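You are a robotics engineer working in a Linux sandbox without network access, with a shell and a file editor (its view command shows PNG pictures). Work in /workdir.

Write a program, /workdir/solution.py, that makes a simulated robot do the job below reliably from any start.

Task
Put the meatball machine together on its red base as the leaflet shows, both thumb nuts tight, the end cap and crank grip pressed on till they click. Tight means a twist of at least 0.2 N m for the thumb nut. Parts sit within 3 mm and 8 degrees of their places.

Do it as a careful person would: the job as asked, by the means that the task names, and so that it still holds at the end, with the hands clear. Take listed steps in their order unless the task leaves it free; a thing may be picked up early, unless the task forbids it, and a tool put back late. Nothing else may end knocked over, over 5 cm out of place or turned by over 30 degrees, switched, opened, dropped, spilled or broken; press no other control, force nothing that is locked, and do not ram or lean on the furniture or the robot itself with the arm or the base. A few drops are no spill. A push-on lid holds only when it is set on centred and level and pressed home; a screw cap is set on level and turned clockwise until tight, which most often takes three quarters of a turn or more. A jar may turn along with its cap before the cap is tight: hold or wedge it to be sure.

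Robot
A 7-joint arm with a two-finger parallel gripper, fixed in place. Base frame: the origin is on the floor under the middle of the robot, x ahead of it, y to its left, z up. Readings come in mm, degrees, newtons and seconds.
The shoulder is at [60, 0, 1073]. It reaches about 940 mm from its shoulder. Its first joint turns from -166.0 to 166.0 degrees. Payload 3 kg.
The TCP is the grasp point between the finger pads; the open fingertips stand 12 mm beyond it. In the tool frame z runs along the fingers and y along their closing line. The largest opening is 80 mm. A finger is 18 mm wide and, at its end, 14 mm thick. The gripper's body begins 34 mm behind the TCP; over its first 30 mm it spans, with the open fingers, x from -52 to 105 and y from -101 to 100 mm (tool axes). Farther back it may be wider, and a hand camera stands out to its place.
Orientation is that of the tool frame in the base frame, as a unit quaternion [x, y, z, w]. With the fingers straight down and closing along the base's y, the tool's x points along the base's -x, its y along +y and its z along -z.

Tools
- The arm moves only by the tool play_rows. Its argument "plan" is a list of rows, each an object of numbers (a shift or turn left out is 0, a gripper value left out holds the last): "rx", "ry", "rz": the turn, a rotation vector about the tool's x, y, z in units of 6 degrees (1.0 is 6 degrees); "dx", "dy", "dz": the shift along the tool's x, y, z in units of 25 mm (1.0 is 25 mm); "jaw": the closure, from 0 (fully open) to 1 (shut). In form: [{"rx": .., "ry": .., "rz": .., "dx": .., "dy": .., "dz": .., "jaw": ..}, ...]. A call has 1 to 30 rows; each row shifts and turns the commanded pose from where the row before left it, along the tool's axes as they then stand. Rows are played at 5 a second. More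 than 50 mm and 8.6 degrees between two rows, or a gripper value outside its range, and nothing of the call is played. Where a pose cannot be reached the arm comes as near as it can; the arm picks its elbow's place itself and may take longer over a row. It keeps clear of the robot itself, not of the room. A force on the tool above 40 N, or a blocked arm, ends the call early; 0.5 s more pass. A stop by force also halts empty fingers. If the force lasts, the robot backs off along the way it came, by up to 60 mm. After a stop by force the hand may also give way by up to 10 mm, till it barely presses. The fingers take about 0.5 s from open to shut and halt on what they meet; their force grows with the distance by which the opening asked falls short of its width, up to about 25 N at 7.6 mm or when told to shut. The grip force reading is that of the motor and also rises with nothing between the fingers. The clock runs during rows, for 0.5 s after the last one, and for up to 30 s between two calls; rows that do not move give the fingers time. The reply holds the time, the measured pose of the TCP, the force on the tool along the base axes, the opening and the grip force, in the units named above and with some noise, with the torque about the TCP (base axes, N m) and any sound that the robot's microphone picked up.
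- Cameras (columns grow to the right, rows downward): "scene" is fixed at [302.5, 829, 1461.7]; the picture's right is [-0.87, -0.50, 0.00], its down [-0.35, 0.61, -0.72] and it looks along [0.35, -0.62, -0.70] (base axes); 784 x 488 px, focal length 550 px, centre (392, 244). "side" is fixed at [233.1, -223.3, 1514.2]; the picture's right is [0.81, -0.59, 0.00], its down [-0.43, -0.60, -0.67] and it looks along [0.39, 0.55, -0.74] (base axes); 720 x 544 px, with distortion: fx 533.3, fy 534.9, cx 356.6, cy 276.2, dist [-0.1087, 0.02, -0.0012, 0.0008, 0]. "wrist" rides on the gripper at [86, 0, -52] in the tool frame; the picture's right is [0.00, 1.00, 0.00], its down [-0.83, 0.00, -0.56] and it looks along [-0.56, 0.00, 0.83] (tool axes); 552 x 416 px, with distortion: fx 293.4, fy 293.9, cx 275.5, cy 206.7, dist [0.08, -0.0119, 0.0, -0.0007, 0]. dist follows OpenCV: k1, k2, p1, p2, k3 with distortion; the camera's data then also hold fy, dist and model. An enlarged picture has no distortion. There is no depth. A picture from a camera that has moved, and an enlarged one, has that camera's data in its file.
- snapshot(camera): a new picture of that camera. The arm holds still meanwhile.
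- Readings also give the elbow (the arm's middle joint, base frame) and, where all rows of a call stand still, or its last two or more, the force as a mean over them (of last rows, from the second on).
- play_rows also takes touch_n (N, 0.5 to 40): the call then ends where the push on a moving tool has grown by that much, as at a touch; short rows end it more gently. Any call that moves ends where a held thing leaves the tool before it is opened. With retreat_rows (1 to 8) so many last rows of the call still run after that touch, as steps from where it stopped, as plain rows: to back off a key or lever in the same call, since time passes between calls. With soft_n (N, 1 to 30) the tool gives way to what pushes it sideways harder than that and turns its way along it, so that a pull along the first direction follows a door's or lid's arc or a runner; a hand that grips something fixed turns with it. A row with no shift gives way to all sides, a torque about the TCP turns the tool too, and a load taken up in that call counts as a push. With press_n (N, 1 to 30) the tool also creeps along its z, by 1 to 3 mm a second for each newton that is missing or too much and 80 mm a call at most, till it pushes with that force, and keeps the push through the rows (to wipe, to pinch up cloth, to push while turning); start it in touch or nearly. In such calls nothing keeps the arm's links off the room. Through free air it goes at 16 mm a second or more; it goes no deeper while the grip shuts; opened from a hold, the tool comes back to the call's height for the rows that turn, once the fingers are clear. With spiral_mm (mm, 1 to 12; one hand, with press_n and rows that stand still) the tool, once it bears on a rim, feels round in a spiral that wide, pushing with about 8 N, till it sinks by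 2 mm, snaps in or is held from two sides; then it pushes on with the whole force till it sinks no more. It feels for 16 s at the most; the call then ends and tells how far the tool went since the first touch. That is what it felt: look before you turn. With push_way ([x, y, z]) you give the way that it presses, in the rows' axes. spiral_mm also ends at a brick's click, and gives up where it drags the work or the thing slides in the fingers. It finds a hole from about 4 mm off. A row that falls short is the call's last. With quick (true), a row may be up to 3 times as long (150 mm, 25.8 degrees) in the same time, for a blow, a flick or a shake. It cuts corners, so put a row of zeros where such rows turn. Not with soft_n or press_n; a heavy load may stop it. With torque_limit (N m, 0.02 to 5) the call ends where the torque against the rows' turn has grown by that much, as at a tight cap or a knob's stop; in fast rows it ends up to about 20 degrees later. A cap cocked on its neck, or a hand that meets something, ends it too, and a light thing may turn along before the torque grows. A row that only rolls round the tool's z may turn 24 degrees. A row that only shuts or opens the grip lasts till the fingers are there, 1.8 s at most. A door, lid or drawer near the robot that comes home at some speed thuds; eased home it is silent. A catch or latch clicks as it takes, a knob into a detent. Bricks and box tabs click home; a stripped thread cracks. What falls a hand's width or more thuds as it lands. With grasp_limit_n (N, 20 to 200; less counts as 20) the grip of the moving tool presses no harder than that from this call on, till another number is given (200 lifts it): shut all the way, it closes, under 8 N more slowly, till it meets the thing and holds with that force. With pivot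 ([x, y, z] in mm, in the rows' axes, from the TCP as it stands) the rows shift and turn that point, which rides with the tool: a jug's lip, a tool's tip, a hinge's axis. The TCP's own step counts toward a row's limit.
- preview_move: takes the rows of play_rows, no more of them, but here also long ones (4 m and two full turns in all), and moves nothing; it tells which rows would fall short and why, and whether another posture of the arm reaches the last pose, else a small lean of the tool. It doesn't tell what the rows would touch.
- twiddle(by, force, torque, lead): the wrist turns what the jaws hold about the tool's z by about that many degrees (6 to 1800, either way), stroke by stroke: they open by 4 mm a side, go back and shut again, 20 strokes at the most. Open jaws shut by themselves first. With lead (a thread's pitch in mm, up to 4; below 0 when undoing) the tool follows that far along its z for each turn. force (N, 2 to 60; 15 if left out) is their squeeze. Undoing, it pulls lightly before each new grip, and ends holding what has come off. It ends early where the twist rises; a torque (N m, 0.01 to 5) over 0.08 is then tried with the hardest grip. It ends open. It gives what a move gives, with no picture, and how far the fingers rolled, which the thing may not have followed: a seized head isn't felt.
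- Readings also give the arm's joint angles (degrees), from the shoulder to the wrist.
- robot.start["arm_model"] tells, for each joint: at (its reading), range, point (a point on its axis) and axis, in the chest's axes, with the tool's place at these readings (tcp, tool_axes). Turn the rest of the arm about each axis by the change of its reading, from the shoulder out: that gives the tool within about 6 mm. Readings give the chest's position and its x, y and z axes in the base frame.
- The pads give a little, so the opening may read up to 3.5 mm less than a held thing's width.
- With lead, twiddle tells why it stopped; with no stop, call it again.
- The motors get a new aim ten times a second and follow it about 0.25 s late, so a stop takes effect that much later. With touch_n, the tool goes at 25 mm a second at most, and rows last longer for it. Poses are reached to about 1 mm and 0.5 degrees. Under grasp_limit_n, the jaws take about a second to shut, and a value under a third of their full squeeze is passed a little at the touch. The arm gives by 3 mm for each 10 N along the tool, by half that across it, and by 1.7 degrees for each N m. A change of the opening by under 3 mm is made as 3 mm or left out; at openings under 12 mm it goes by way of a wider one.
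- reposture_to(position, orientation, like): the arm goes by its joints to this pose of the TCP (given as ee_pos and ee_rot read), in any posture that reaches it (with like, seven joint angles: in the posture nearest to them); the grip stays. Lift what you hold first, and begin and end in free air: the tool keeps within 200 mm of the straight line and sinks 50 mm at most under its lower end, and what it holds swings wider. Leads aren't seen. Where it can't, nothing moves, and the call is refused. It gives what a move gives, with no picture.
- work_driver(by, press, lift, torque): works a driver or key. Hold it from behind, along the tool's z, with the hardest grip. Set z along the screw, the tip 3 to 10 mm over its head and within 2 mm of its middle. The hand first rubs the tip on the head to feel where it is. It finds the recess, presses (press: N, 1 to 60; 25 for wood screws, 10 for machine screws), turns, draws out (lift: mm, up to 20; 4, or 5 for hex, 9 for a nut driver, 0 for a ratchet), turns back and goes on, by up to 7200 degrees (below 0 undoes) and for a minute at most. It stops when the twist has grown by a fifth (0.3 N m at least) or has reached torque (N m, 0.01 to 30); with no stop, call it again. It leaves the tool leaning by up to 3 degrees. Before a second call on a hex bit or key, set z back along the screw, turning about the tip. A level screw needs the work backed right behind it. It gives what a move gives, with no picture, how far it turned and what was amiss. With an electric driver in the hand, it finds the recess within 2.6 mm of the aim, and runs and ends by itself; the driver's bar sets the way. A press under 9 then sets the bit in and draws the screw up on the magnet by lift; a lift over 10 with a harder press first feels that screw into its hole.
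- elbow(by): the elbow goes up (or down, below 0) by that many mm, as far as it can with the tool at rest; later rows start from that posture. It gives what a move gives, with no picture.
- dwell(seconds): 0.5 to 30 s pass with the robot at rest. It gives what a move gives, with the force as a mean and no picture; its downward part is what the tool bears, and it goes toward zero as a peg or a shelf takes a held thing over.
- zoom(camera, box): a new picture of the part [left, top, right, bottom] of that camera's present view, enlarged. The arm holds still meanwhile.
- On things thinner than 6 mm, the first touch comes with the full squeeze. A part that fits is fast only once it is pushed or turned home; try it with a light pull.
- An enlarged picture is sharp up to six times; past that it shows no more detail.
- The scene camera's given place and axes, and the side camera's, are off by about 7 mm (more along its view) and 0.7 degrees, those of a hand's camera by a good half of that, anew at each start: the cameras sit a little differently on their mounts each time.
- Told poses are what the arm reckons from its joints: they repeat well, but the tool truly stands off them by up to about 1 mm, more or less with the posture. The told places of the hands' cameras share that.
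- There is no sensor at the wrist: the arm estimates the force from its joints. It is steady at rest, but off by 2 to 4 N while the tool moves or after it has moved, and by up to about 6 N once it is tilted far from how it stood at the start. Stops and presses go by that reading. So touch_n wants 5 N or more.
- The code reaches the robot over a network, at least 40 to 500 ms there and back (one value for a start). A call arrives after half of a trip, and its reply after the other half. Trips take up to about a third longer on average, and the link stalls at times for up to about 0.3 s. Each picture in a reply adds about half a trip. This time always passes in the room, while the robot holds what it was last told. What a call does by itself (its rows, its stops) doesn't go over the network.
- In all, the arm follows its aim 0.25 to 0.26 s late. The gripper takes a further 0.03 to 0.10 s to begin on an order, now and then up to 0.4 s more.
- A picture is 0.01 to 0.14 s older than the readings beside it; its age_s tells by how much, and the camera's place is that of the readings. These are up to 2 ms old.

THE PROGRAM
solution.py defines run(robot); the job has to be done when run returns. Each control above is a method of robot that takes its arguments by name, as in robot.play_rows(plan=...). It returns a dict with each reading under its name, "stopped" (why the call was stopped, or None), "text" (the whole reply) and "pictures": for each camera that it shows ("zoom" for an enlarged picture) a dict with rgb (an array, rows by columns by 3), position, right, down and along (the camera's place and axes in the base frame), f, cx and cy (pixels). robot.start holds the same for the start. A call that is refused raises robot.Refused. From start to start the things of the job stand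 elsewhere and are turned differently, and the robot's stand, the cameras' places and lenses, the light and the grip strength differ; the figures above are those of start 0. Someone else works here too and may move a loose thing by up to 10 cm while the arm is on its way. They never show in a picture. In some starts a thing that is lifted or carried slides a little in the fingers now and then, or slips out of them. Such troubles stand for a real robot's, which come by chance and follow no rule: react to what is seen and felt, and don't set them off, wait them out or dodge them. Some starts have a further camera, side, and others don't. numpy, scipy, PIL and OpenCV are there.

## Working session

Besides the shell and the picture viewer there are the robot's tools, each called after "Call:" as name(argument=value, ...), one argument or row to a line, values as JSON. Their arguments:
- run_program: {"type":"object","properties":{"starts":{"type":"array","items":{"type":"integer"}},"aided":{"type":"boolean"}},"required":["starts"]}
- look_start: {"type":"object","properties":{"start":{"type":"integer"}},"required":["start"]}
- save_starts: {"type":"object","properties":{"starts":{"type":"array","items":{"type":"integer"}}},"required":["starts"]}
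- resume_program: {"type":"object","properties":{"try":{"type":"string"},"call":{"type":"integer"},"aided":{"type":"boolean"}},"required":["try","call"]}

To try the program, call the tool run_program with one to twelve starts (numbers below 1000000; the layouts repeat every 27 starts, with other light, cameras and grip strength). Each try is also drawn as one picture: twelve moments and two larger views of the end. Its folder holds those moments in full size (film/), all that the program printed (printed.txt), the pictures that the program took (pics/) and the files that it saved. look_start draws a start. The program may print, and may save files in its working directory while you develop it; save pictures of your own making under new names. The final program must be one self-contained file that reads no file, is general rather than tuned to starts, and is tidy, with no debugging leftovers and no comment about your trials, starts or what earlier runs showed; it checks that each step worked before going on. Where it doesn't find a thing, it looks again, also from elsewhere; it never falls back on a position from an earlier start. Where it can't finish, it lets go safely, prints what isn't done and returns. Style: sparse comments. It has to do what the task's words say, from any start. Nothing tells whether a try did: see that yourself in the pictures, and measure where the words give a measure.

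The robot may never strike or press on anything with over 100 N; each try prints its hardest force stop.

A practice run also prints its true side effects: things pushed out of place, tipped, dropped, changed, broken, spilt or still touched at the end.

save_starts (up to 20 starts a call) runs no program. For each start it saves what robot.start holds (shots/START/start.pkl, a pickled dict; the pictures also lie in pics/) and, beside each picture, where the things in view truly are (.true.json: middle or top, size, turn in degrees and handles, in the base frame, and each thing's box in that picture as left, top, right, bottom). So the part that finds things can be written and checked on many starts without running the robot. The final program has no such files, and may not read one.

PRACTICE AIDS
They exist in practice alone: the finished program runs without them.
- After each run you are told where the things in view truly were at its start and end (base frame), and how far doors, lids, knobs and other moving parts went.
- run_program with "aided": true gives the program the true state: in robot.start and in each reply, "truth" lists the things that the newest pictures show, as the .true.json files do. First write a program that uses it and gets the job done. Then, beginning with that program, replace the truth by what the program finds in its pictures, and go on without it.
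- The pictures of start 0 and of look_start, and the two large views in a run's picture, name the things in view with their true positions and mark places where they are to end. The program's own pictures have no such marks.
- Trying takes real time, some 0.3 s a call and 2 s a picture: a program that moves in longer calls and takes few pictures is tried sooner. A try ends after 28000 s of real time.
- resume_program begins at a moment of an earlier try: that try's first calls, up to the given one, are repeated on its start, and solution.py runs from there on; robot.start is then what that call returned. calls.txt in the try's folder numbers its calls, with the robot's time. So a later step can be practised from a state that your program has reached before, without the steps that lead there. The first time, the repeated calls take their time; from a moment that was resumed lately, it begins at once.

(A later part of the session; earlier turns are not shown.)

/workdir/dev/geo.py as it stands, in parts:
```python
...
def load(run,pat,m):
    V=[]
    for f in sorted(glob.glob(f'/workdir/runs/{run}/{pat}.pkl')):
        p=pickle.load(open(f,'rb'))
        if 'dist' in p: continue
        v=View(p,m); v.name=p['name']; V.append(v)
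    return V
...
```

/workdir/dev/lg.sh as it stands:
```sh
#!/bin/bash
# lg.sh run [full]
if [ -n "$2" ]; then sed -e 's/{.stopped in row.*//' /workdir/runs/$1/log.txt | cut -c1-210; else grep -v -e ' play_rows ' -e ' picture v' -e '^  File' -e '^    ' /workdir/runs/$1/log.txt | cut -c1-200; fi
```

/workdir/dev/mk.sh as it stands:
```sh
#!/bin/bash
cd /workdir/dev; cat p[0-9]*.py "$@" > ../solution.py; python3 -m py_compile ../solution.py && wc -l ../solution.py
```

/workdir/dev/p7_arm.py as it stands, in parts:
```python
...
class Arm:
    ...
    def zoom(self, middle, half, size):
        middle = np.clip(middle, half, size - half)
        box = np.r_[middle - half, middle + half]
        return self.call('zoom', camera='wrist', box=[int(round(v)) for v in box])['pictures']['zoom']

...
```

```bash
cd /workdir; dev/lg.sh 012_start5 | grep -v -e gates -e 'resting'
```

```text
[197 394s/0] RESUMED /workdir/runs/010_start5/state0197.pkl
[197 394s/0] ADVANCE hopper
[197 394s/2]   TAKE hopper final cost 4.2 w 4.0 open 18 tau 40 (-325.9 -37.1 0.6 | 0.6 -0.3 yaw 90) q [ 70.  55.  -8.  68. -32.  74. -56.]
[199 399s/7]     reposture_to 0 {} (2.3 7.8 330.9 | -14.4 -72.1 yaw 75) F [ 1.3 -3.   0.1] w 17.9  {'dq': np.float64(0.7), 'q': array([   4.,   61.,   18.,   42.,   41.,  143., -123.])}
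[200 402s/10]     reposture_to 0 {} (-335.2 -111.5 102.8 | 26.6 27.3 yaw 44) F [-2.5 -1.6 -0.2] w 17.9  {'dq': np.float64(0.5), 'q': array([ 70.,  56.,  -8.,  68., -32.,  74., -56.])}
[208 414s/196]   hold q [59.3 59.1] moved [-4.2 -0.3  0.2] rot [ 0.  -0.2 -2. ] (-328.9 -38.3 47.7 | -0.5 0.9 yaw 91) err [0.5 1.1 0.3] tilt 1
[209 418s/203]     reposture_to 0 {} (-147.0 24.1 265.9 | 1.3 -4.9 yaw -74) F [ 0.8  0.2 -0.1] w 1.1  {'dq': np.float64(0.8), 'q': array([39., 28., -3., 86.,  4., 70., 19.])}
[210 421s/208]     reposture_to 0 {} (3.2 45.2 486.3 | -40.2 -0.1 yaw 178) F [ 0.9  0.2 -0.6] w 1.1  {'dq': np.float64(2.7), 'q': array([14.,  2.,  0., 99., 41., 72., 96.])}
[211 423s/210]     reposture_to 0 {} (2.9 45.0 267.3 | -40.5 0.1 yaw 178) F [ 0.8 -1.2  0.6] w 1.1  {'dq': np.float64(2.6), 'q': array([ 14.,  12.,   2., 117.,  52.,  52.,  75.])}
[211 423s/210]   brought, stand 1.7 open 17 (2.7 45.8 170.7 | -40.2 0.0 yaw 177) q [ 14.  12.   2. 117.  52.  52.  75.]
[212 423s/212]   hold q [62.5 62.9] moved [-0.1  1.3  1. ] rot [-0.6 -0.2 -0.1] (-0.5 0.8 227.1 | 0.1 -0.7 yaw -135) err [ 0.   0.1 -0.3] tilt 0
[215 429s/222]   hold q [60.1 60.4] moved [ 0.3 -0.6 -0.1] rot [0.3 0.5 0.2] (-0.8 1.0 148.4 | 0.4 0.2 yaw -135) err [-0.2  0.4 -1. ] tilt 0
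[217 434s/234]   LOWER short -0.5 (-0.0 1.6 131.5 | -0.1 0.1 yaw -135)
[220 440s/248]   INSPECT hopper [65.7] (-0.5 0.6 131.9 | 0.5 0.9 yaw -135) err [-0.9  0.1 -0.5] tilt 0 [[576.0, 260.0, 898.0]]
[220 440s/248] ADVANCE bridge bar
[220 440s/252]   TAKE bridge bar final cost 2.4 w 28.0 open 42 tau 10 (-0.0 -172.6 11.2 | 0.0 -2.2 yaw -0) q [ 45.   8.  -3. 144. -15.  34. -35.]
[222 450s/262]     reposture_to 0 {} (-30.5 -176.9 240.5 | 9.9 2.2 yaw -0) F [ 2.2 -0.9  0.2] w 42.2  {'dq': np.float64(4.3), 'q': array([ 40.,  -8.,   3., 140., -10.,  54., -40.])}
[223 451s/264]     reposture_to 0 {} (-30.4 -176.7 110.4 | 10.4 2.3 yaw -0) F [ 0.8 -1.  -0.2] w 42.2  {'dq': np.float64(6.0), 'q': array([ 39.,   8.,   3., 144., -17.,  35., -33.])}
[231 464s/287]   hold q [70.  69.7] moved [-0.1 -0.7  1.2] rot [ 0.1 -0.3  0.2] (-0.4 -172.3 62.0 | 0.4 -0.4 yaw -0) err [-0.8  0.9 -0.7] tilt 0
[232 466s/291]     reposture_to 0 {} (-15.5 -173.3 138.5 | 9.9 0.2 yaw -0) F [ 0.7 -0.6 -2.1] w 27.4  {'dq': np.float64(0.2), 'q': array([ 39.,   3.,   1., 144., -12.,  40., -40.])}
[233 470s/298]     reposture_to 0 {} (16.0 0.2 464.1 | -10.3 0.0 yaw -179) F [ 0.9 -0.1 -1.4] w 27.4  {'dq': np.float64(6.4), 'q': array([ 30.,  -1.,  -8., 100.,  10.,  77., 110.])}
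[234 472s/301]     reposture_to 0 {} (14.7 0.5 244.3 | -10.2 0.2 yaw -180) F [ 1.1 -0.1 -0.1] w 27.4  {'dq': np.float64(5.6), 'q': array([ 30.,   7.,  -6., 123.,  14.,  47., 104.])}
[234 472s/301]   brought, stand 0.6 open 43 (15.5 0.7 184.6 | -10.3 0.1 yaw -180) q [ 30.   7.  -6. 123.  14.  47. 104.]
[235 472s/302]   hold q [63.8 63.3] moved [0.3 0.9 0.7] rot [-0.9  0.4 -0.1] (-1.2 0.8 227.1 | 0.3 -0.9 yaw 180) err [-0.7  0.1 -0.7] tilt 0
[238 476s/308]   hold q [61.6 62.2] moved [ 0.3 -0.   0. ] rot [0.  0.4 0.1] (-1.6 0.4 213.5 | 0.5 0.1 yaw 180) err [-0.1 -0.2 -1.3] tilt 1
[243 485s/336]   LOWER short -2.2 (0.1 0.6 166.3 | -0.0 -0.1 yaw 180)
[246 490s/346]   INSPECT bridge bar [63.4] (-0.3 0.3 167.0 | 0.2 -0.6 yaw 180) err [ 0.2 -0.4 -0.8] tilt 0 [[576.0, 261.0, 922.0]]
[246 490s/346] ADVANCE bearing bush
[246 490s/349]   TAKE bearing bush final cost 1.6 w 24.0 open 38 tau 10 (178.5 116.8 -0.9 | -1.0 -1.2 yaw 90) q [ 5. 36.  1. 98.  5. 53. 33.]
[248 497s/356]     reposture_to 0 {} (184.6 127.4 167.8 | -4.0 -7.6 yaw -120) F [-0.7 -0.5  0.9] w 38.4  {'dq': np.float64(1.4), 'q': array([ 6., 30., -0., 97.,  6., 60., 32.])}
[249 499s/357]     reposture_to 0 {} (184.6 127.2 107.5 | -4.0 -7.5 yaw -120) F [-0.6 -1.5  0.3] w 38.4  {'dq': np.float64(1.4), 'q': array([ 6., 36., -0., 98.,  6., 53., 32.])}
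[257 511s/378]   hold q [70.3 70.1] moved [-0.1  0.7  0.4] rot [-0.  -0.1 -0. ] (177.7 116.1 49.9 | 0.2 -0.2 yaw 90) err [ 0.3  0.3 -0.1] tilt 0
[258 514s/381]     reposture_to 0 {} (0.2 0.1 382.7 | 2.9 -9.8 yaw -75) F [ 1.4 -2.6  2. ] w 23.2  {'dq': np.float64(1.2), 'q': array([25., 10.,  1., 95.,  2., 85., 11.])}
[259 515s/384]     reposture_to 0 {} (0.7 0.2 252.5 | 2.7 -9.6 yaw -75) F [ 0.  -3.3  0.7] w 23.2  {'dq': np.float64(1.6), 'q': array([ 25.,  14.,   2., 108.,   1.,  67.,  11.])}
[259 515s/384]   brought, stand 0.5 open 39 (0.6 0.5 194.1 | 2.6 -9.8 yaw -75) q [ 25.  14.   2. 108.   1.  67.  11.]
[260 515s/385]   hold q [62.7 62.9] moved [-0.3 -0.3 -0.1] rot [0.1 0.1 0. ] (0.3 0.1 227.4 | -0.2 -0.1 yaw 135) err [-0.2  0.5 -0.4] tilt 1
[262 517s/390]   hold q [62.6 62.8] moved [-0.3 -0.1 -0.1] rot [ 0. -0.  0.] (-0.8 1.1 220.9 | 0.1 0.0 yaw 135) err [-0.3  0.5  0.1] tilt 0
[266 527s/415]   LOWER short 3.5 (-1.0 1.7 171.7 | 0.2 0.0 yaw 135)
[268 530s/427]   hold q [60.3 60.4] moved [-0.1  0.1  0.2] rot [-0.1  0.  -0. ] (-0.3 0.9 220.4 | 0.2 0.0 yaw 135) err [ 0.2  1.3 -0.5] tilt 0
[271 533s/432]   hold q [64.3 64.3] moved [ 0.2 -0.1  0. ] rot [ 0.2 -0.2  0. ] (-0.1 1.2 220.6 | -0.3 -0.2 yaw 135) err [-0.7  0.6 -0.3] tilt 1
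[275 542s/468]   LOWER short 1.5 (0.4 -0.2 169.5 | 0.1 -0.2 yaw 135)
[278 547s/479]   INSPECT bearing bush [72.1] (0.2 -0.1 169.2 | -0.0 0.0 yaw 135) err [-0.3  1.3 -0.6] tilt 0 [[574.0, 260.0, 932.0]]
[278 547s/479] ADVANCE thumb nut 1
[278 547s/480]   TAKE thumb nut 1 final cost 1.6 w 24.6 open 39 tau 0 (181.5 -23.0 -1.0 | 2.9 0.4 yaw 89) q [   6.   14.    2.  138.    5.   28. -131.]
[280 554s/486]     reposture_to 0 {} (187.2 -22.9 231.5 | -3.0 -0.4 yaw 44) F [ 0.6  1.3 -1.8] w 39.1  {'dq': np.float64(0.9), 'q': array([   7.,   -2.,    1.,  135.,    4.,   47., -130.])}
[281 555s/488]     reposture_to 0 {} (186.6 -22.3 101.2 | -3.0 -0.4 yaw 44) F [-0.2 -0.8  2.2] w 39.1  {'dq': np.float64(0.6), 'q': array([   7.,   14.,    2.,  138.,    6.,   28., -131.])}
[289 568s/509]   hold q [73.3 74.6] moved [-0.2 -0.7 -1.5] rot [ 0.2 -0.   0. ] (179.6 -23.4 47.0 | 0.1 -0.2 yaw 89) err [-1.8 -1.3 -1.7] tilt 0
[290 570s/512]     reposture_to 0 {} (181.1 -23.5 193.3 | 0.1 0.0 yaw 44) F [ 1.1 -2.1 -0.3] w 25.1  {'dq': np.float64(0.9), 'q': array([   8.,    2.,    1.,  136.,   -0.,   41., -125.])}
[291 571s/515]     reposture_to 0 {} (66.2 -0.3 243.5 | 0.3 0.0 yaw 75) F [ 0.7 -0.5 -1. ] w 25.1  {'dq': np.float64(7.4), 'q': array([  14.,    6.,    7.,  124.,   -1.,   51., -143.])}
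[291 571s/515]   brought, stand 0.5 open 41 (66.7 0.1 192.0 | 0.2 -0.0 yaw 75) q [  14.    6.    7.  124.   -1.   51. -143.]
[292 571s/516]   hold q [70.1 70.1] moved [ 0.2 -0.   0.3] rot [-0.1  0.3  0. ] (65.7 -0.1 227.2 | -0.3 -0.4 yaw 120) err [-0.9 -0.7 -1.6] tilt 0
[295 576s/524]   hold q [70.5 70.2] moved [-0.1 -0.2 -0.3] rot [0. 0. 0.] (66.1 0.5 196.5 | 0.1 0.2 yaw 120) err [-1.4 -1.1 -1.3] tilt 1
[297 580s/543]   LOWER short 9.8 (65.7 -0.5 186.1 | 0.1 0.2 yaw 120)
[298 643s/803]     twiddle 0 {'by': 1800, 'force': 20, 'torque': 0.26, 'lead': 1} (66.7 -0.5 201.2 | -0.1 0.3 yaw -176) F [ 0.8 -1.  -0.1] w 39.9  {'fingers rolled': 1150.0, 'strokes': 7}
[298 643s/803]       TEXT mean force: [0.75, -0.98, -0.1] / ft_torque: [0.07, 0.17, -0.05] / width: 39.9 / grasp_force: 0.1 / fingers rolled: 1150.0 / strokes: 7
[299 713s/1066]     twiddle 0 {'by': 1800, 'force': 20, 'torque': 0.26, 'lead': 1} (66.6 -0.4 199.7 | 0.6 -0.1 yaw -165) F [ 0.6 -1.2  0.4] w 38.8  {'fingers rolled': 1070.0, 'strokes': 7}
[299 713s/1066]       TEXT mean force: [0.61, -1.16, 0.43] / ft_torque: [0.19, 0.21, -0.02] / width: 38.8 / grasp_force: 0.0 / fingers rolled: 1070.0 / strokes: 7
[300 756s/1284]     twiddle 0 {'by': 1800, 'force': 20, 'torque': 0.26, 'lead': 1} (66.4 -0.4 199.5 | 0.8 -0.1 yaw -17) F [ 0.3 -2.7 -1.4] w 39.1 the twist at the wrist rose to the torque asked for {'
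[300 756s/1284]       TEXT mean force: [0.34, -2.61, -1.51] / ft_torque: [0.35, 0.09, -0.01] / width: 39.1 / grasp_force: 0.1 / fingers rolled: 184.0 / strokes: 5 / stopped: the twist at the wrist ros
[303 760s/1290]   INSPECT thumb nut 1 [62.1] (66.4 -0.2 175.7 | -1.0 0.4 yaw 29) err [-0.3  0.2 -0.2] tilt 0 [[575.0, 194.0, 933.0], [638.0, 17.0, 757.0]]
[303 760s/1290] ADVANCE thumb nut 2
[303 760s/1290]   TAKE thumb nut 2 final cost 1.3 w 24.6 open 39 tau 0 (242.6 62.6 -0.8 | 2.0 1.8 yaw 90) q [   0.   25.    1.  119.    3.   38. -136.]
[305 765s/1295]     reposture_to 0 {} (246.7 65.7 101.7 | -1.9 -1.9 yaw 45) F [-0.4 -1.8  0.8] w 39.1  {'dq': np.float64(1.7), 'q': array([  -2.,   25.,    3.,  119.,    2.,   38., -135.])}
[313 778s/1319]   hold q [68.8 69.4] moved [ 0.3 -0.7  0.1] rot [ 0.1  0.5 -0. ] (241.9 62.7 48.6 | -0.2 -0.4 yaw 90) err [-0.5 -0.2 -1.2] tilt 0
[314 781s/1326]     reposture_to 0 {} (-64.7 -0.6 304.7 | -0.1 -0.6 yaw 60) F [ 0.3 -1.5 -0.8] w 24.7  {'dq': np.float64(1.2), 'q': array([  33.,   12.,   -1.,  106.,    1.,   63., -118.])}
[315 783s/1329]     reposture_to 0 {} (-65.4 -0.2 245.3 | -0.1 -0.6 yaw 60) F [ 0.6 -1.9  0.5] w 24.7  {'dq': np.float64(0.8), 'q': array([  33.,   15.,   -1.,  110.,    1.,   55., -118.])}
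[315 783s/1329]   brought, stand 0.2 open 40 (-65.5 -0.5 193.6 | -0.1 -0.5 yaw 60) q [  33.   15.   -1.  110.    1.   55. -118.]
[316 783s/1331]   hold q [69.6 69.8] moved [-0.5 -0.  -0.5] rot [-0.1  0.2 -0. ] (-66.1 -0.2 228.2 | -0.2 -0.0 yaw 105) err [-1.7 -0.8 -1.7] tilt 1
[319 787s/1340]   hold q [68.6 68.8] moved [ 0.2 -0.3  0.1] rot [-0.   0.2  0. ] (-65.4 0.6 197.1 | -0.4 -0.3 yaw 105) err [-0.9 -0.1 -0.7] tilt 1
[321 792s/1361]   LOWER short 10.3 (-66.0 -0.0 186.7 | -0.1 -0.1 yaw 105)
[322 857s/1683]     twiddle 0 {'by': 1800, 'force': 20, 'torque': 0.26, 'lead': 1} (-65.7 -0.2 203.3 | -0.8 -0.6 yaw 169) F [ 0.4 -2.1 -0.3] w 38.4  {'fingers rolled': 1150.0, 'strokes': 7}
[322 857s/1683]       TEXT mean force: [0.3, -1.99, -0.41] / ft_torque: [0.22, 0.12, 0.01] / width: 38.4 / grasp_force: 0.1 / fingers rolled: 1150.0 / strokes: 7
[323 918s/1965]     twiddle 0 {'by': 1800, 'force': 20, 'torque': 0.26, 'lead': 1} (-64.7 -0.2 201.4 | -0.9 -0.8 yaw 169) F [ 0.  -1.4  0.8] w 38.4  {'fingers rolled': 900.0, 'strokes': 6}
[323 918s/1965]       TEXT mean force: [-0.23, -1.41, 0.63] / ft_torque: [0.16, 0.04, -0.09] / width: 38.4 / grasp_force: 0.1 / fingers rolled: 900.0 / strokes: 6
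[324 977s/2293]     twiddle 0 {'by': 1800, 'force': 20, 'torque': 0.26, 'lead': 1} (-68.0 7.2 200.9 | -1.3 -0.4 yaw -118) F [ 1.4 -1.8  0.3] w 58.9 it turns too hard, or the strokes slip, at about 0.1
[324 977s/2293]       TEXT mean force: [0.46, -1.77, 0.08] / ft_torque: [0.14, 0.22, -0.01] / width: 58.9 / grasp_force: 0.1 / fingers rolled: 500.0 / strokes: 5 / stopped: it turns too hard, or the s
[327 982s/2299]   INSPECT thumb nut 2 [2.5] (-65.5 0.2 176.1 | 0.1 0.0 yaw -73) err [13.  12.5  0.3] tilt 0 [[557.0, 207.0, 933.0], [563.0, 339.0, 933.0]]
[327 982s/2299] ADVANCE crank
[329 986s/2303]     reposture_to 0 {} (0.2 -0.0 253.7 | -0.0 0.1 yaw -90) F [-0.4 -2.   0. ] w 21.7  {'dq': np.float64(0.7), 'q': array([ 26.,   9.,   1., 117.,  -0.,  54.,  27.])}
[333 993s/2312]   TAKE crank final cost 3.8 w 21.6 open 36 tau 0 (171.6 -159.7 -1.2 | -0.7 0.6 yaw -129) q [ 16.  -3.  -1. 162.  -2.  21.  55.]
[335 999s/2317]     reposture_to 0 {} (166.1 -164.7 232.0 | 0.6 -0.6 yaw -129) F [ 0.4 -0.4  0.5] w 36.1  {'dq': np.float64(1.0), 'q': array([ 18., -25.,  -2., 158.,  -2.,  48.,  55.])}
[336 1000s/2319]     reposture_to 0 {} (166.3 -163.9 102.1 | 0.6 -0.6 yaw -129) F [ 0.5 -2.5  0.2] w 36.1  {'dq': np.float64(0.7), 'q': array([ 17.,  -3.,  -2., 162.,  -1.,  21.,  55.])}
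[345 1014s/2345]   hold q [55.1 54.9] moved [-0.9  0.3 -0.5] rot [ 0.6 -0.9 -0. ] (173.1 -159.1 47.9 | -0.8 -0.3 yaw -129) err [ 0.9  1.4 -1.9] tilt 1
[346 1017s/2350]     reposture_to 0 {} (168.8 -166.4 284.5 | -0.2 0.0 yaw -129) F [ 0.7 -1.8 -1.5] w 21.3  {'dq': np.float64(1.1), 'q': array([ 14., -31.,   0., 155.,   0.,  56.,  53.])}
[347 1021s/2357]     reposture_to 0 {} (8.5 0.2 243.7 | 0.9 -0.6 yaw -0) F [-0.9 -2.9 -1.1] w 21.3  {'dq': np.float64(0.5), 'q': array([ 26.,  10.,   0., 118.,  -1.,  54., -63.])}
[347 1021s/2357]   brought, stand 0.8 open 37 (7.9 0.3 209.6 | 0.9 -0.6 yaw -0) q [ 26.  10.   0. 118.  -1.  54. -63.]
[348 1021s/2358]   hold q [51.4 58.2] moved [ 1.9 -0.8 -2.6] rot [-0.3  1.1  0.3] (2.8 0.8 229.2 | -1.1 0.3 yaw -0) err [0.4 1.1 1. ] tilt 1
[350 1023s/2363]   hold q [58.9 58.9] moved [ 0.1 -0.1  0. ] rot [ 0.  -0.  -0.1] (-0.4 1.9 220.1 | -0.1 -0.0 yaw -0) err [0.5 0.3 0.5] tilt 1
[353 1030s/2379]   LOWER short -0.2 (-0.8 2.8 194.0 | 0.2 -0.1 yaw -0)
[356 1034s/2394]   INSPECT crank [18.5] (-0.2 1.9 193.3 | 0.1 -1.1 yaw -0) err [-78.2 -75.4 193.4] tilt 0 [[652.0, 151.0, 767.0]]
[356 1034s/2394] ADVANCE end cap
[356 1034s/2395]   TAKE end cap final cost 2.3 w 18.0 open 32 tau 0 (300.0 -145.1 -1.0 | -0.4 0.5 yaw 90) q [  -5.   -1.   -1.  161.   -1.   21. -170.]
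[358 1039s/2400]     reposture_to 0 {} (5.6 1.8 372.8 | -0.4 -0.2 yaw 0) F [ 0.4 -1.6 -0.4] w 32.3  {'dq': np.float64(0.6), 'q': array([ 24.,   3.,   2., 107.,   0.,  70., -64.])}
[359 1042s/2403]     reposture_to 0 {} (299.7 -144.8 102.2 | 0.2 -0.6 yaw 75) F [ 0.3 -1.1  0.5] w 32.3  {'dq': np.float64(11.7), 'q': array([   6.,   -2.,  -13.,  161.,   -2.,   21., -170.])}
[365 1051s/2416]   TROUBLE in take the fingers didn't get the end cap
[365 1051s/2416]   TROUBLE in advance the fingers didn't get the end cap
[365 1051s/2416] Traceback (most recent call last):
<run_path>.Trouble: the fingers didn't get the end cap
```

View /workdir/runs/012_start5/film.png

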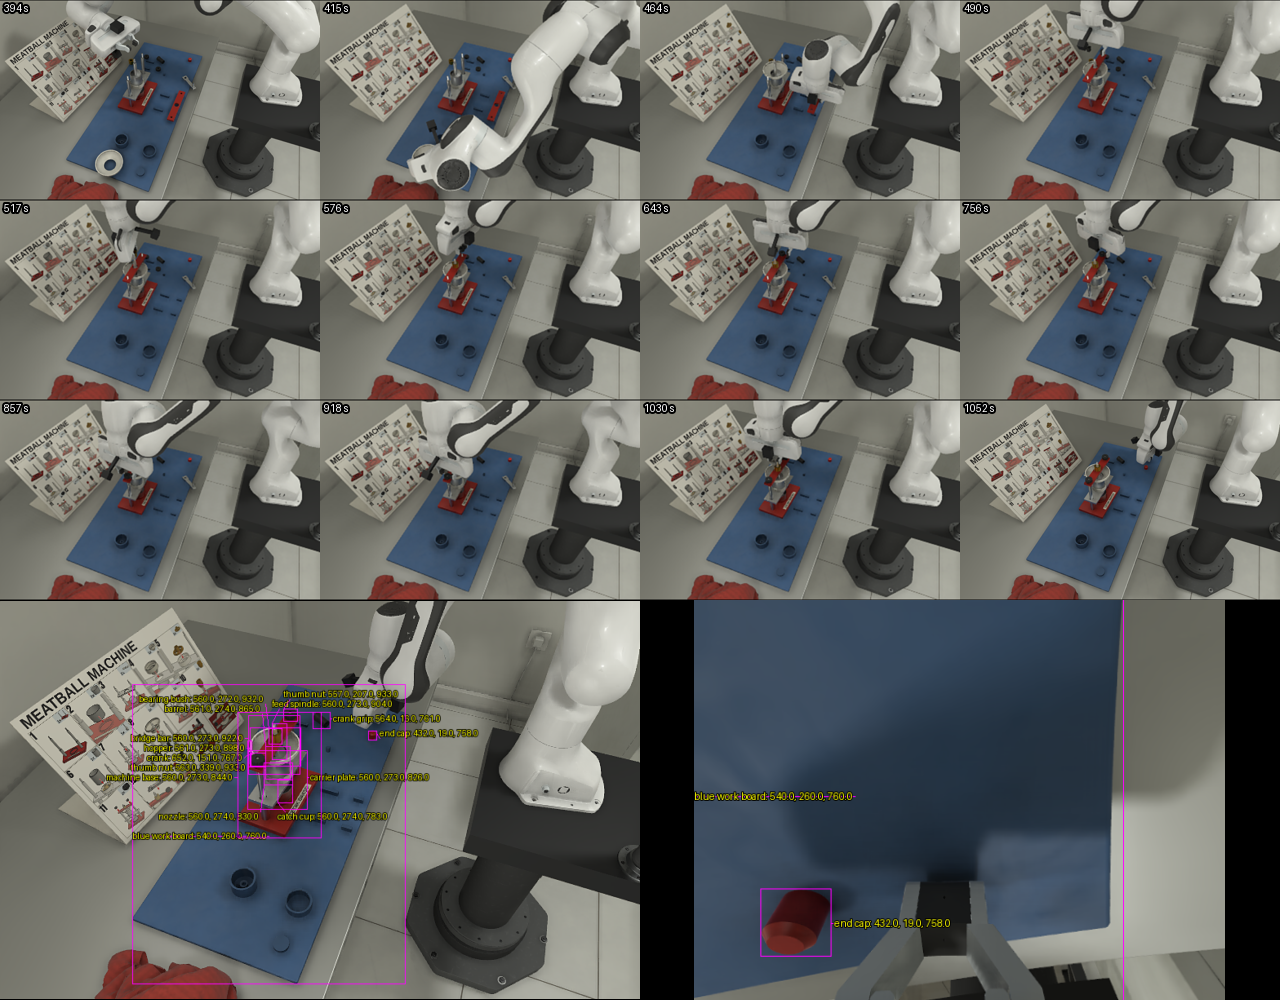

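```bash
cd /workdir; grep -E '^\[(29[5-9]|30[0-3]|32[0-9]|33[0-3]) ' runs/012_start5/log.txt | sed -e 's/{.stopped in row.*//' | cut -c1-420; echo; dev/lg.sh 012_start5 f | grep -E '^\[(359|36[0-5]) ' | head -14
```

```text
[295 576s/524]     picture v025 f 505
[295 576s/524]   hold q [70.5 70.2] moved [-0.1 -0.2 -0.3] rot [0. 0. 0.] (66.1 0.5 196.5 | 0.1 0.2 yaw 120) err [-1.4 -1.1 -1.3] tilt 1
[295 576s/524]   gates (65.9 0.1 189.4 | 0.0 -0.0 yaw 120)
[296 579s/532]     play_rows 6 {'touch_n': 8} (66.3 -0.4 202.2 | -0.0 -0.6 yaw 75) F [ 0.  -0.6  3.8] w 25.1  
[297 580s/543]     play_rows 6 {'touch_n': 8} (66.6 -0.6 202.1 | -0.0 -0.6 yaw 75) F [ 0.3 -1.2  1.9] w 25.1 stopped in row 3: TOUCH 
[297 580s/543]   LOWER short 9.8 (65.7 -0.5 186.1 | 0.1 0.2 yaw 120)
[298 643s/803]     twiddle 0 {'by': 1800, 'force': 20, 'torque': 0.26, 'lead': 1} (66.7 -0.5 201.2 | -0.1 0.3 yaw -176) F [ 0.8 -1.  -0.1] w 39.9  {'fingers rolled': 1150.0, 'strokes': 7}
[298 643s/803]       TEXT mean force: [0.75, -0.98, -0.1] / ft_torque: [0.07, 0.17, -0.05] / width: 39.9 / grasp_force: 0.1 / fingers rolled: 1150.0 / strokes: 7
[299 713s/1066]     twiddle 0 {'by': 1800, 'force': 20, 'torque': 0.26, 'lead': 1} (66.6 -0.4 199.7 | 0.6 -0.1 yaw -165) F [ 0.6 -1.2  0.4] w 38.8  {'fingers rolled': 1070.0, 'strokes': 7}
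[299 713s/1066]       TEXT mean force: [0.61, -1.16, 0.43] / ft_torque: [0.19, 0.21, -0.02] / width: 38.8 / grasp_force: 0.0 / fingers rolled: 1070.0 / strokes: 7
[300 756s/1284]     twiddle 0 {'by': 1800, 'force': 20, 'torque': 0.26, 'lead': 1} (66.4 -0.4 199.5 | 0.8 -0.1 yaw -17) F [ 0.3 -2.7 -1.4] w 39.1 the twist at the wrist rose to the torque asked for {'fingers rolled': 184.0, 'strokes': 5}
[300 756s/1284]       TEXT mean force: [0.34, -2.61, -1.51] / ft_torque: [0.35, 0.09, -0.01] / width: 39.1 / grasp_force: 0.1 / fingers rolled: 184.0 / strokes: 5 / stopped: the twist at the wrist rose to the torque asked for
[301 757s/1286]     play_rows 1 {} (66.4 -0.4 199.6 | 0.8 -0.1 yaw -17) F [ 0.4 -2.6 -1.4] w 39.1  
[302 760s/1289]     play_rows 11 {'touch_n': 8} (66.7 -0.7 251.7 | 0.8 -0.0 yaw -17) F [ 0.1 -2.8  0.5] w 39.1  
[303 760s/1290]     picture v026 f 488
[303 760s/1290]   INSPECT thumb nut 1 [62.1] (66.4 -0.2 175.7 | -1.0 0.4 yaw 29) err [-0.3  0.2 -0.2] tilt 0 [[575.0, 194.0, 933.0], [638.0, 17.0, 757.0]]
[303 760s/1290] ADVANCE thumb nut 2
[303 760s/1290]   TAKE thumb nut 2 final cost 1.3 w 24.6 open 39 tau 0 (242.6 62.6 -0.8 | 2.0 1.8 yaw 90) q [   0.   25.    1.  119.    3.   38. -136.]
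[320 790s/1347]     play_rows 6 {'touch_n': 8} (-64.8 -0.1 204.5 | -0.3 -0.7 yaw 60) F [-0.1 -2.7  3.2] w 24.7  
[321 792s/1361]     play_rows 6 {'touch_n': 8} (-65.0 -0.4 204.0 | -0.3 -0.7 yaw 60) F [-0.3 -1.9  1.5] w 24.7 stopped in row 4: TOUCH 
[321 792s/1361]   LOWER short 10.3 (-66.0 -0.0 186.7 | -0.1 -0.1 yaw 105)
[322 857s/1683]     twiddle 0 {'by': 1800, 'force': 20, 'torque': 0.26, 'lead': 1} (-65.7 -0.2 203.3 | -0.8 -0.6 yaw 169) F [ 0.4 -2.1 -0.3] w 38.4  {'fingers rolled': 1150.0, 'strokes': 7}
[322 857s/1683]       TEXT mean force: [0.3, -1.99, -0.41] / ft_torque: [0.22, 0.12, 0.01] / width: 38.4 / grasp_force: 0.1 / fingers rolled: 1150.0 / strokes: 7
[323 918s/1965]     twiddle 0 {'by': 1800, 'force': 20, 'torque': 0.26, 'lead': 1} (-64.7 -0.2 201.4 | -0.9 -0.8 yaw 169) F [ 0.  -1.4  0.8] w 38.4  {'fingers rolled': 900.0, 'strokes': 6}
[323 918s/1965]       TEXT mean force: [-0.23, -1.41, 0.63] / ft_torque: [0.16, 0.04, -0.09] / width: 38.4 / grasp_force: 0.1 / fingers rolled: 900.0 / strokes: 6
[324 977s/2293]     twiddle 0 {'by': 1800, 'force': 20, 'torque': 0.26, 'lead': 1} (-68.0 7.2 200.9 | -1.3 -0.4 yaw -118) F [ 1.4 -1.8  0.3] w 58.9 it turns too hard, or the strokes slip, at about 0.18 N m {'fingers rolled': 500.0, 'strokes': 5}
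[324 977s/2293]       TEXT mean force: [0.46, -1.77, 0.08] / ft_torque: [0.14, 0.22, -0.01] / width: 58.9 / grasp_force: 0.1 / fingers rolled: 500.0 / strokes: 5 / stopped: it turns too hard, or the strokes slip, at about 0.18 N m
[325 979s/2294]     play_rows 1 {} (-68.0 7.2 200.9 | -1.3 -0.4 yaw -118) F [ 1.4 -1.8  0.3] w 39.9  
[326 982s/2297]     play_rows 11 {'touch_n': 8} (-68.4 7.4 253.1 | -1.3 -0.3 yaw -118) F [ 0.6 -2.3 -1.4] w 39.9  
[327 982s/2299]     picture v032 f 454
[327 982s/2299]   INSPECT thumb nut 2 [2.5] (-65.5 0.2 176.1 | 0.1 0.0 yaw -73) err [13.  12.5  0.3] tilt 0 [[557.0, 207.0, 933.0], [563.0, 339.0, 933.0]]
[327 982s/2299] ADVANCE crank
[328 984s/2301]     play_rows 1 {} (-68.4 7.4 252.8 | -1.4 -0.5 yaw -118) F [ 0.6 -2.3 -1.5] w 21.7  
[329 986s/2303]     reposture_to 0 {} (0.2 -0.0 253.7 | -0.0 0.1 yaw -90) F [-0.4 -2.   0. ] w 21.7  {'dq': np.float64(0.7), 'q': array([ 26.,   9.,   1., 117.,  -0.,  54.,  27.])}
[330 988s/2306]     play_rows 9 {'touch_n': 8} (-0.1 0.1 207.7 | -0.0 -0.0 yaw -90) F [ 1.2 -2.7  2.4] w 21.7  
[331 990s/2307]     play_rows 1 {} (-0.1 0.1 207.9 | -0.0 -0.0 yaw -90) F [ 1.2 -2.6  2.3] w 0.0  
[332 991s/2308]     play_rows 1 {} (-0.1 0.1 207.8 | -0.0 -0.0 yaw -90) F [ 1.2 -2.7  2.3] w 22.0  
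[333 993s/2311]     play_rows 9 {'touch_n': 8} (0.2 -0.0 253.1 | -0.0 0.1 yaw -90) F [ 0.4 -0.7 -0.5] w 22.0  
[333 993s/2312]   TAKE crank final cost 3.8 w 21.6 open 36 tau 0 (171.6 -159.7 -1.2 | -0.7 0.6 yaw -129) q [ 16.  -3.  -1. 162.  -2.  21.  55.]

[359 1042s/2403]     reposture_to 0 {} (299.7 -144.8 102.2 | 0.2 -0.6 yaw 75) F [ 0.3 -1.1  0.5] w 32.3  {'dq': np.float64(11.7), 'q': array([   6.,   -2.,  -13.,  161.,   -2.,   21., -170.])}
[360 1042s/2404]     picture v039 f 1356
[360 1042s/2404]   resting 0.74 (299.8 -145.0 -0.8 | 0.0 -0.1 yaw 90) err [-0.6  0.  -0.3] tilt 0
[361 1046s/2410]     play_rows 11 {'touch_n': 8} (299.5 -144.7 49.6 | -0.1 0.2 yaw 75) F [-0.2 -0.6  0.4] w 32.3  
[362 1046s/2411]     picture v040 f 1013
[362 1046s/2411]   resting 0.39 (299.9 -145.0 -0.9 | 0.0 -0.1 yaw 90) err [58.5 -1.9 -0.4] tilt 0
[363 1048s/2413]     play_rows 2 {'touch_n': 8} (300.3 -144.7 41.8 | -0.1 0.1 yaw 75) F [-0.4 -0.9  0.4] w 32.3  
[364 1050s/2415]     play_rows 8 {'touch_n': 8} (299.8 -144.5 17.7 | -0.1 0.1 yaw 75) F [ 0.8 -1.5 -0.4] w 32.3  
[365 1051s/2416]     play_rows 1 {} (299.7 -144.6 17.8 | -0.1 0.1 yaw 75) F [ 0.8 -1.4 -0.4] w 0.0  
[365 1051s/2416]   TROUBLE in take the fingers didn't get the end cap
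[365 1051s/2416]   TROUBLE in advance the fingers didn't get the end cap
[365 1051s/2416] Traceback (most recent call last):
```

```bash
cd /workdir; dev/lg.sh 012_start5 f | grep -E '^\[(2(1[5-9]|3[89]|4[0-5]|6[2-9]|7[0-6])) ' | grep -v -e picture -e 'hold q' | cut -c1-150
```

```text
[215 429s/223]   gates (-0.3 0.3 140.6 | 0.0 0.0 yaw -135)
[216 432s/228]     play_rows 6 {'touch_n': 8} (2.5 46.6 176.8 | -39.6 -0.2 yaw 177) F [ 1.8 -1.7  0.4] w 1.1  
[217 434s/234]     play_rows 4 {'touch_n': 8} (3.1 46.9 171.2 | -39.8 -0.2 yaw 177) F [0.4 1.  5.1] w 1.1  
[217 434s/234]   LOWER short -0.5 (-0.0 1.6 131.5 | -0.1 0.1 yaw -135)
[218 435s/242]     play_rows 1 {} (3.3 45.9 170.0 | -39.8 -0.2 yaw 177) F [0.3 0.6 2.7] w 17.1  
[219 440s/247]     play_rows 20 {'touch_n': 8} (2.7 46.1 266.1 | -39.8 -0.2 yaw 177) F [ 0.1 -1.4 -2.3] w 17.1  
[238 476s/309]   gates (-1.0 0.1 206.8 | -0.0 -0.0 yaw 180) (-0.2 0.3 189.5 | -0.0 -0.0 yaw 180)
[239 479s/313]     play_rows 6 {'touch_n': 8} (14.9 0.7 220.3 | -9.5 -0.7 yaw -180) F [0.7 0.6 1.1] w 27.4  
[240 480s/316]     play_rows 3 {'touch_n': 8} (15.2 0.2 210.7 | -9.4 -0.7 yaw -180) F [ 0.6 -1.5  0.8] w 27.4  
[241 482s/318]     play_rows 3 {'touch_n': 8} (16.2 0.8 207.7 | -9.5 -0.7 yaw -180) F [ 1.3 -1.5  0.4] w 27.4  
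[242 483s/324]     play_rows 4 {'touch_n': 8} (16.2 0.4 191.2 | -9.4 -0.7 yaw -180) F [-0.1 -2.2  0.9] w 27.4  
[243 485s/336]     play_rows 5 {'touch_n': 8} (16.2 0.6 183.6 | -9.5 -0.7 yaw -180) F [ 1.  -1.8  1.8] w 27.4  
[243 485s/336]   LOWER short -2.2 (0.1 0.6 166.3 | -0.0 -0.1 yaw 180)
[244 487s/341]     play_rows 1 {} (16.2 0.6 183.7 | -9.5 -0.7 yaw -180) F [ 1.7 -1.2  1.7] w 42.6  
[245 490s/344]     play_rows 12 {'touch_n': 8} (16.4 0.7 242.7 | -9.5 -0.7 yaw -180) F [-0.4 -1.6 -1. ] w 42.6  
[262 517s/390]   gates (-0.4 1.0 213.7 | -0.0 0.0 yaw 135) (-0.4 1.0 175.2 | -0.0 0.0 yaw 135)
[263 520s/394]     play_rows 6 {'touch_n': 8} (-0.2 0.7 234.9 | 2.3 -9.8 yaw -75) F [ 0.2 -1.8  2.2] w 23.2  
[264 523s/400]     play_rows 10 {'touch_n': 8} (0.0 0.4 205.9 | 2.3 -9.8 yaw -75) F [ 0.3 -1.3 -0.9] w 23.2  
[265 525s/403]     play_rows 3 {'touch_n': 8} (0.0 0.6 200.8 | 2.3 -9.8 yaw -75) F [ 0.9 -2.  -1.1] w 23.2  
[266 527s/415]     play_rows 6 {'touch_n': 8} (-0.5 1.4 196.8 | 2.3 -9.8 yaw -75) F [ 2.1 -2.5  0.6] w 23.2 stopped in row 6: TOUCH 
[266 527s/415]   LOWER short 3.5 (-1.0 1.7 171.7 | 0.2 0.0 yaw 135)
[267 530s/426]     play_rows 10 {'touch_n': 15} (0.2 0.7 245.6 | 2.3 -9.8 yaw -75) F [ 0.4 -3.6  0. ] w 23.2  
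[268 530s/427]   gates (-0.4 1.3 213.3 | -0.0 0.0 yaw 135) (0.1 0.3 175.0 | -0.0 0.0 yaw 135)
[269 532s/430]     play_rows 1 {'touch_n': 8} (0.4 -0.4 245.0 | 2.7 -9.6 yaw -75) F [ 0.2 -2.5 -0.2] w 23.2  
[270 533s/431]     play_rows 1 {} (0.1 1.1 245.8 | 2.8 -9.7 yaw -75) F [ 0.2 -0.7 -1.5] w 23.2  
[271 533s/433]   gates (-0.4 1.2 213.3 | -0.0 0.0 yaw 135) (0.0 0.2 175.0 | -0.0 0.0 yaw 135)
[272 536s/437]     play_rows 6 {'touch_n': 8} (0.5 0.8 234.2 | 2.3 -9.8 yaw -75) F [ 1.1 -1.  -1. ] w 23.2  
[273 539s/444]     play_rows 10 {'touch_n': 8} (0.6 0.3 204.9 | 2.3 -9.8 yaw -75) F [ 1.1 -1.  -0.8] w 23.2  
[274 540s/450]     play_rows 3 {'touch_n': 8} (1.1 -0.3 200.8 | 2.3 -9.8 yaw -75) F [-0.2 -2.6 -0.1] w 23.2  
[275 542s/468]     play_rows 6 {'touch_n': 8} (0.8 -0.4 194.7 | 2.3 -9.8 yaw -75) F [-0.4 -2.4  2.2] w 23.2 stopped in row 6: TOUCH 
[275 542s/468]   LOWER short 1.5 (0.4 -0.2 169.5 | 0.1 -0.2 yaw 135)
[276 544s/475]     play_rows 1 {} (0.8 -0.3 194.6 | 2.3 -9.8 yaw -75) F [-0.3 -2.3  1.5] w 39.1  
```

```bash
cd /workdir; python3 - <<'E'
import pickle
m=pickle.load(open('runs/012_start5/v026.pkl','rb'))
for k in ('thumb nut','machine base','bearing bush'):
    for t in m['truth'][k]: print(t)
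print(m['q'])
E
ls runs/012_start5 | grep -v '^v0'; cat runs/012_start5/printed.txt | head -5
```

```text
{'name': 'thumb nut', 'centre': [575.0, 194.0, 933.0], 'size': [26.0, 26.0, 14.0], 'yaw': -90.0, 'tilt': 0, 'foot_top_z': [926.0, 940.0]}
{'name': 'thumb nut', 'centre': [638.0, 17.0, 757.0], 'size': [26.0, 26.0, 14.0], 'yaw': 123.0, 'tilt': 0, 'foot_top_z': [750.0, 764.0]}
{'name': 'machine base', 'centre': [575.0, 260.0, 844.0], 'size': [180.0, 110.0, 189.0], 'yaw': -90.0, 'tilt': 0, 'foot_top_z': [750.0, 939.0]}
{'name': 'bearing bush', 'centre': [575.0, 260.0, 932.0], 'size': [24.0, 24.0, 24.0], 'yaw': -112.0, 'tilt': 0, 'foot_top_z': [920.0, 944.0]}
[  6.8   5.2  14.3 122.9  -2.5  52.5 -51. ]
calls.txt
film
film.png
log.txt
pics
printed.txt
solution.py
state0197.pkl
state0220.pkl
state0246.pkl
state0278.pkl
state0303.pkl
state0327.pkl
state0356.pkl
lution.py", line 1980, in run
    job.assemble()
    ~~~~~~~~~~~~^^
  File "solution.py", line 1875, in assemble
    self.advance(name)
```

View /workdir/runs/012_start5/v026.jpg

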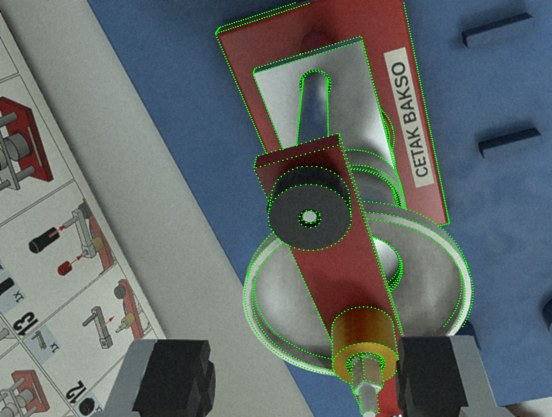

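```bash
cd /workdir/dev; cat > d_exp.py <<'E'

import time
np.set_printoptions(precision=2, suppress=True, linewidth=200)
def run(robot):
    f = open('log.txt', 'w'); t0 = time.time()
    def say(tag, r):
        print('%.0f/%.0f' % (r.get('t', 0), time.time() - t0), tag, np.array(r['ee_pos']), 'q7 %.0f' % r['joint angles'][6], 'F', np.array(r['ft_force']), 'T', np.array(r['ft_torque']), 'w', r['width'], r['stopped'] or '', [l for l in r['text'].split('\n') if 'sound' in l or 'press' in l], file=f, flush=True)
        return r
    def truth():
        r = robot.zoom(camera='scene', box=[250, 100, 550, 350])
        print('     ', [(t['name'][:5], t['centre'], t['yaw']) for t in r['truth'] if t['name'] == 'machine base' or t['name'] == 'thumb nut' and t['centre'][2] > 900], file=f, flush=True)
    def roll(tag, deg, per=24, **o):
        n = max(1, math.ceil(abs(deg) / per))
        return say(tag, robot.play_rows(plan=[{'rz': deg / n / 6}] * n, **o))
    def jaw(w): return say('jaw', robot.play_rows(plan=[{'jaw': 1 - w / 80}]))
    r = robot.start
    r = roll('back', -195 - r['joint angles'][6]); truth()
    for k in range(7):
        o = dict(press_n=5) if k < 3 else {}
        r = roll('turn', 105 - r['joint angles'][6], torque_limit=0.2, **o); truth()
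        if r['stopped']: break
        jaw(36); r = roll('back', -195 - r['joint angles'][6])
        if k >= 2: say('down', robot.play_rows(plan=[{'dz': 1.25 / 25}]))
        r = jaw(0)
    hit = 0
    for k in range(45):
        if r['joint angles'][6] > 90:
            jaw(36); r = roll('back', -195 - r['joint angles'][6]); r = jaw(0)
        r = roll('step', 8 if hit else 20, 8, torque_limit=0.6)
        if abs(r['ft_torque'][2]) > 0.12 or hit:
            hit += 1; truth()
        if hit > 7: break
    jaw(36); r = roll('back', -100); r = jaw(0)
    for k in range(5):
        r = roll('pressed', 8, 4, press_n=15); truth()
    jaw(36); truth()
E
./mk.sh d_exp.py
```

```text
1920 ../solution.py
```

Call:
resume_program(
  try="012_start5",
  call=297,
  aided=true,
)

```text
start 5: the program ran to its end; ended at 648 s after 56 calls; force stops 0; side effects: none; picture: runs/013_start5/film.png
truly, at the start (base frame, mm): catch cup middle [358.0, 389.0, 762.0], turned 106.0 degrees; carrier plate middle [468.0, 260.0, 766.0], turned -90.0 degrees; nozzle middle [430.0, 490.0, 768.0], turned -90.0 degrees; die plate middle [650.0, 438.0, 759.0], turned 82.0 degrees; barrel middle [354.0, 509.0, 766.0], turned -37.0 degrees; feed spindle middle [563.0, 420.0, 765.0], turned 143.0 degrees; hopper middle [538.0, 586.0, 765.0], turned -174.0 degrees; bridge bar middle [402.0, 260.0, 766.0], turned -90.0 degrees; bearing bush middle [691.0, 82.0, 762.0], turned -157.0 degrees; crank middle [390.0, 109.0, 767.0], turned 141.0 degrees; thumb nut middle [552.0, 78.0, 757.0], turned 101.0 degrees; thumb nut middle [638.0, 17.0, 757.0], turned 123.0 degrees; end cap middle [430.0, -40.0, 758.0], turned -90.0 degrees; crank grip middle [564.0, 16.0, 761.0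], turned 66.0 degrees; machine base middle [575.0, 260.0, 844.0], turned -90.0 degrees; blue work board middle [540.0, 260.0, 760.0], turned -90.0 degrees
truly, at the end (base frame, mm): catch cup middle [575.0, 261.0, 783.0], turned 177.0 degrees; carrier plate middle [575.0, 260.0, 826.0], turned 90.0 degrees; nozzle middle [575.0, 261.0, 830.0], turned -135.0 degrees; barrel middle [575.0, 261.0, 865.0], turned 8.0 degrees; feed spindle middle [575.0, 261.0, 904.0], turned -135.0 degrees; hopper middle [576.0, 261.0, 898.0], turned -35.0 degrees; bridge bar middle [575.0, 261.0, 922.0], turned 90.0 degrees; bearing bush middle [575.0, 261.0, 934.0], turned -112.0 degrees; crank middle [390.0, 109.0, 767.0], turned 141.0 degrees; thumb nut middle [575.0, 194.0, 937.0], turned -37.0 degrees; thumb nut middle [638.0, 17.0, 757.0], turned 123.0 degrees; end cap middle [430.0, -40.0, 758.0], turned -90.0 degrees; crank grip middle [564.0, 16.0, 761.0], turned 66.0 degrees; machine base middle [575.0, 260.0, 844.0], turned -90.0 degrees; blue work board middle [540.0, 260.0, 760.0], turned -90.0 degrees; machine leaflet middle [872.0, 266.0, 873.0], turned -98.0 degrees
```

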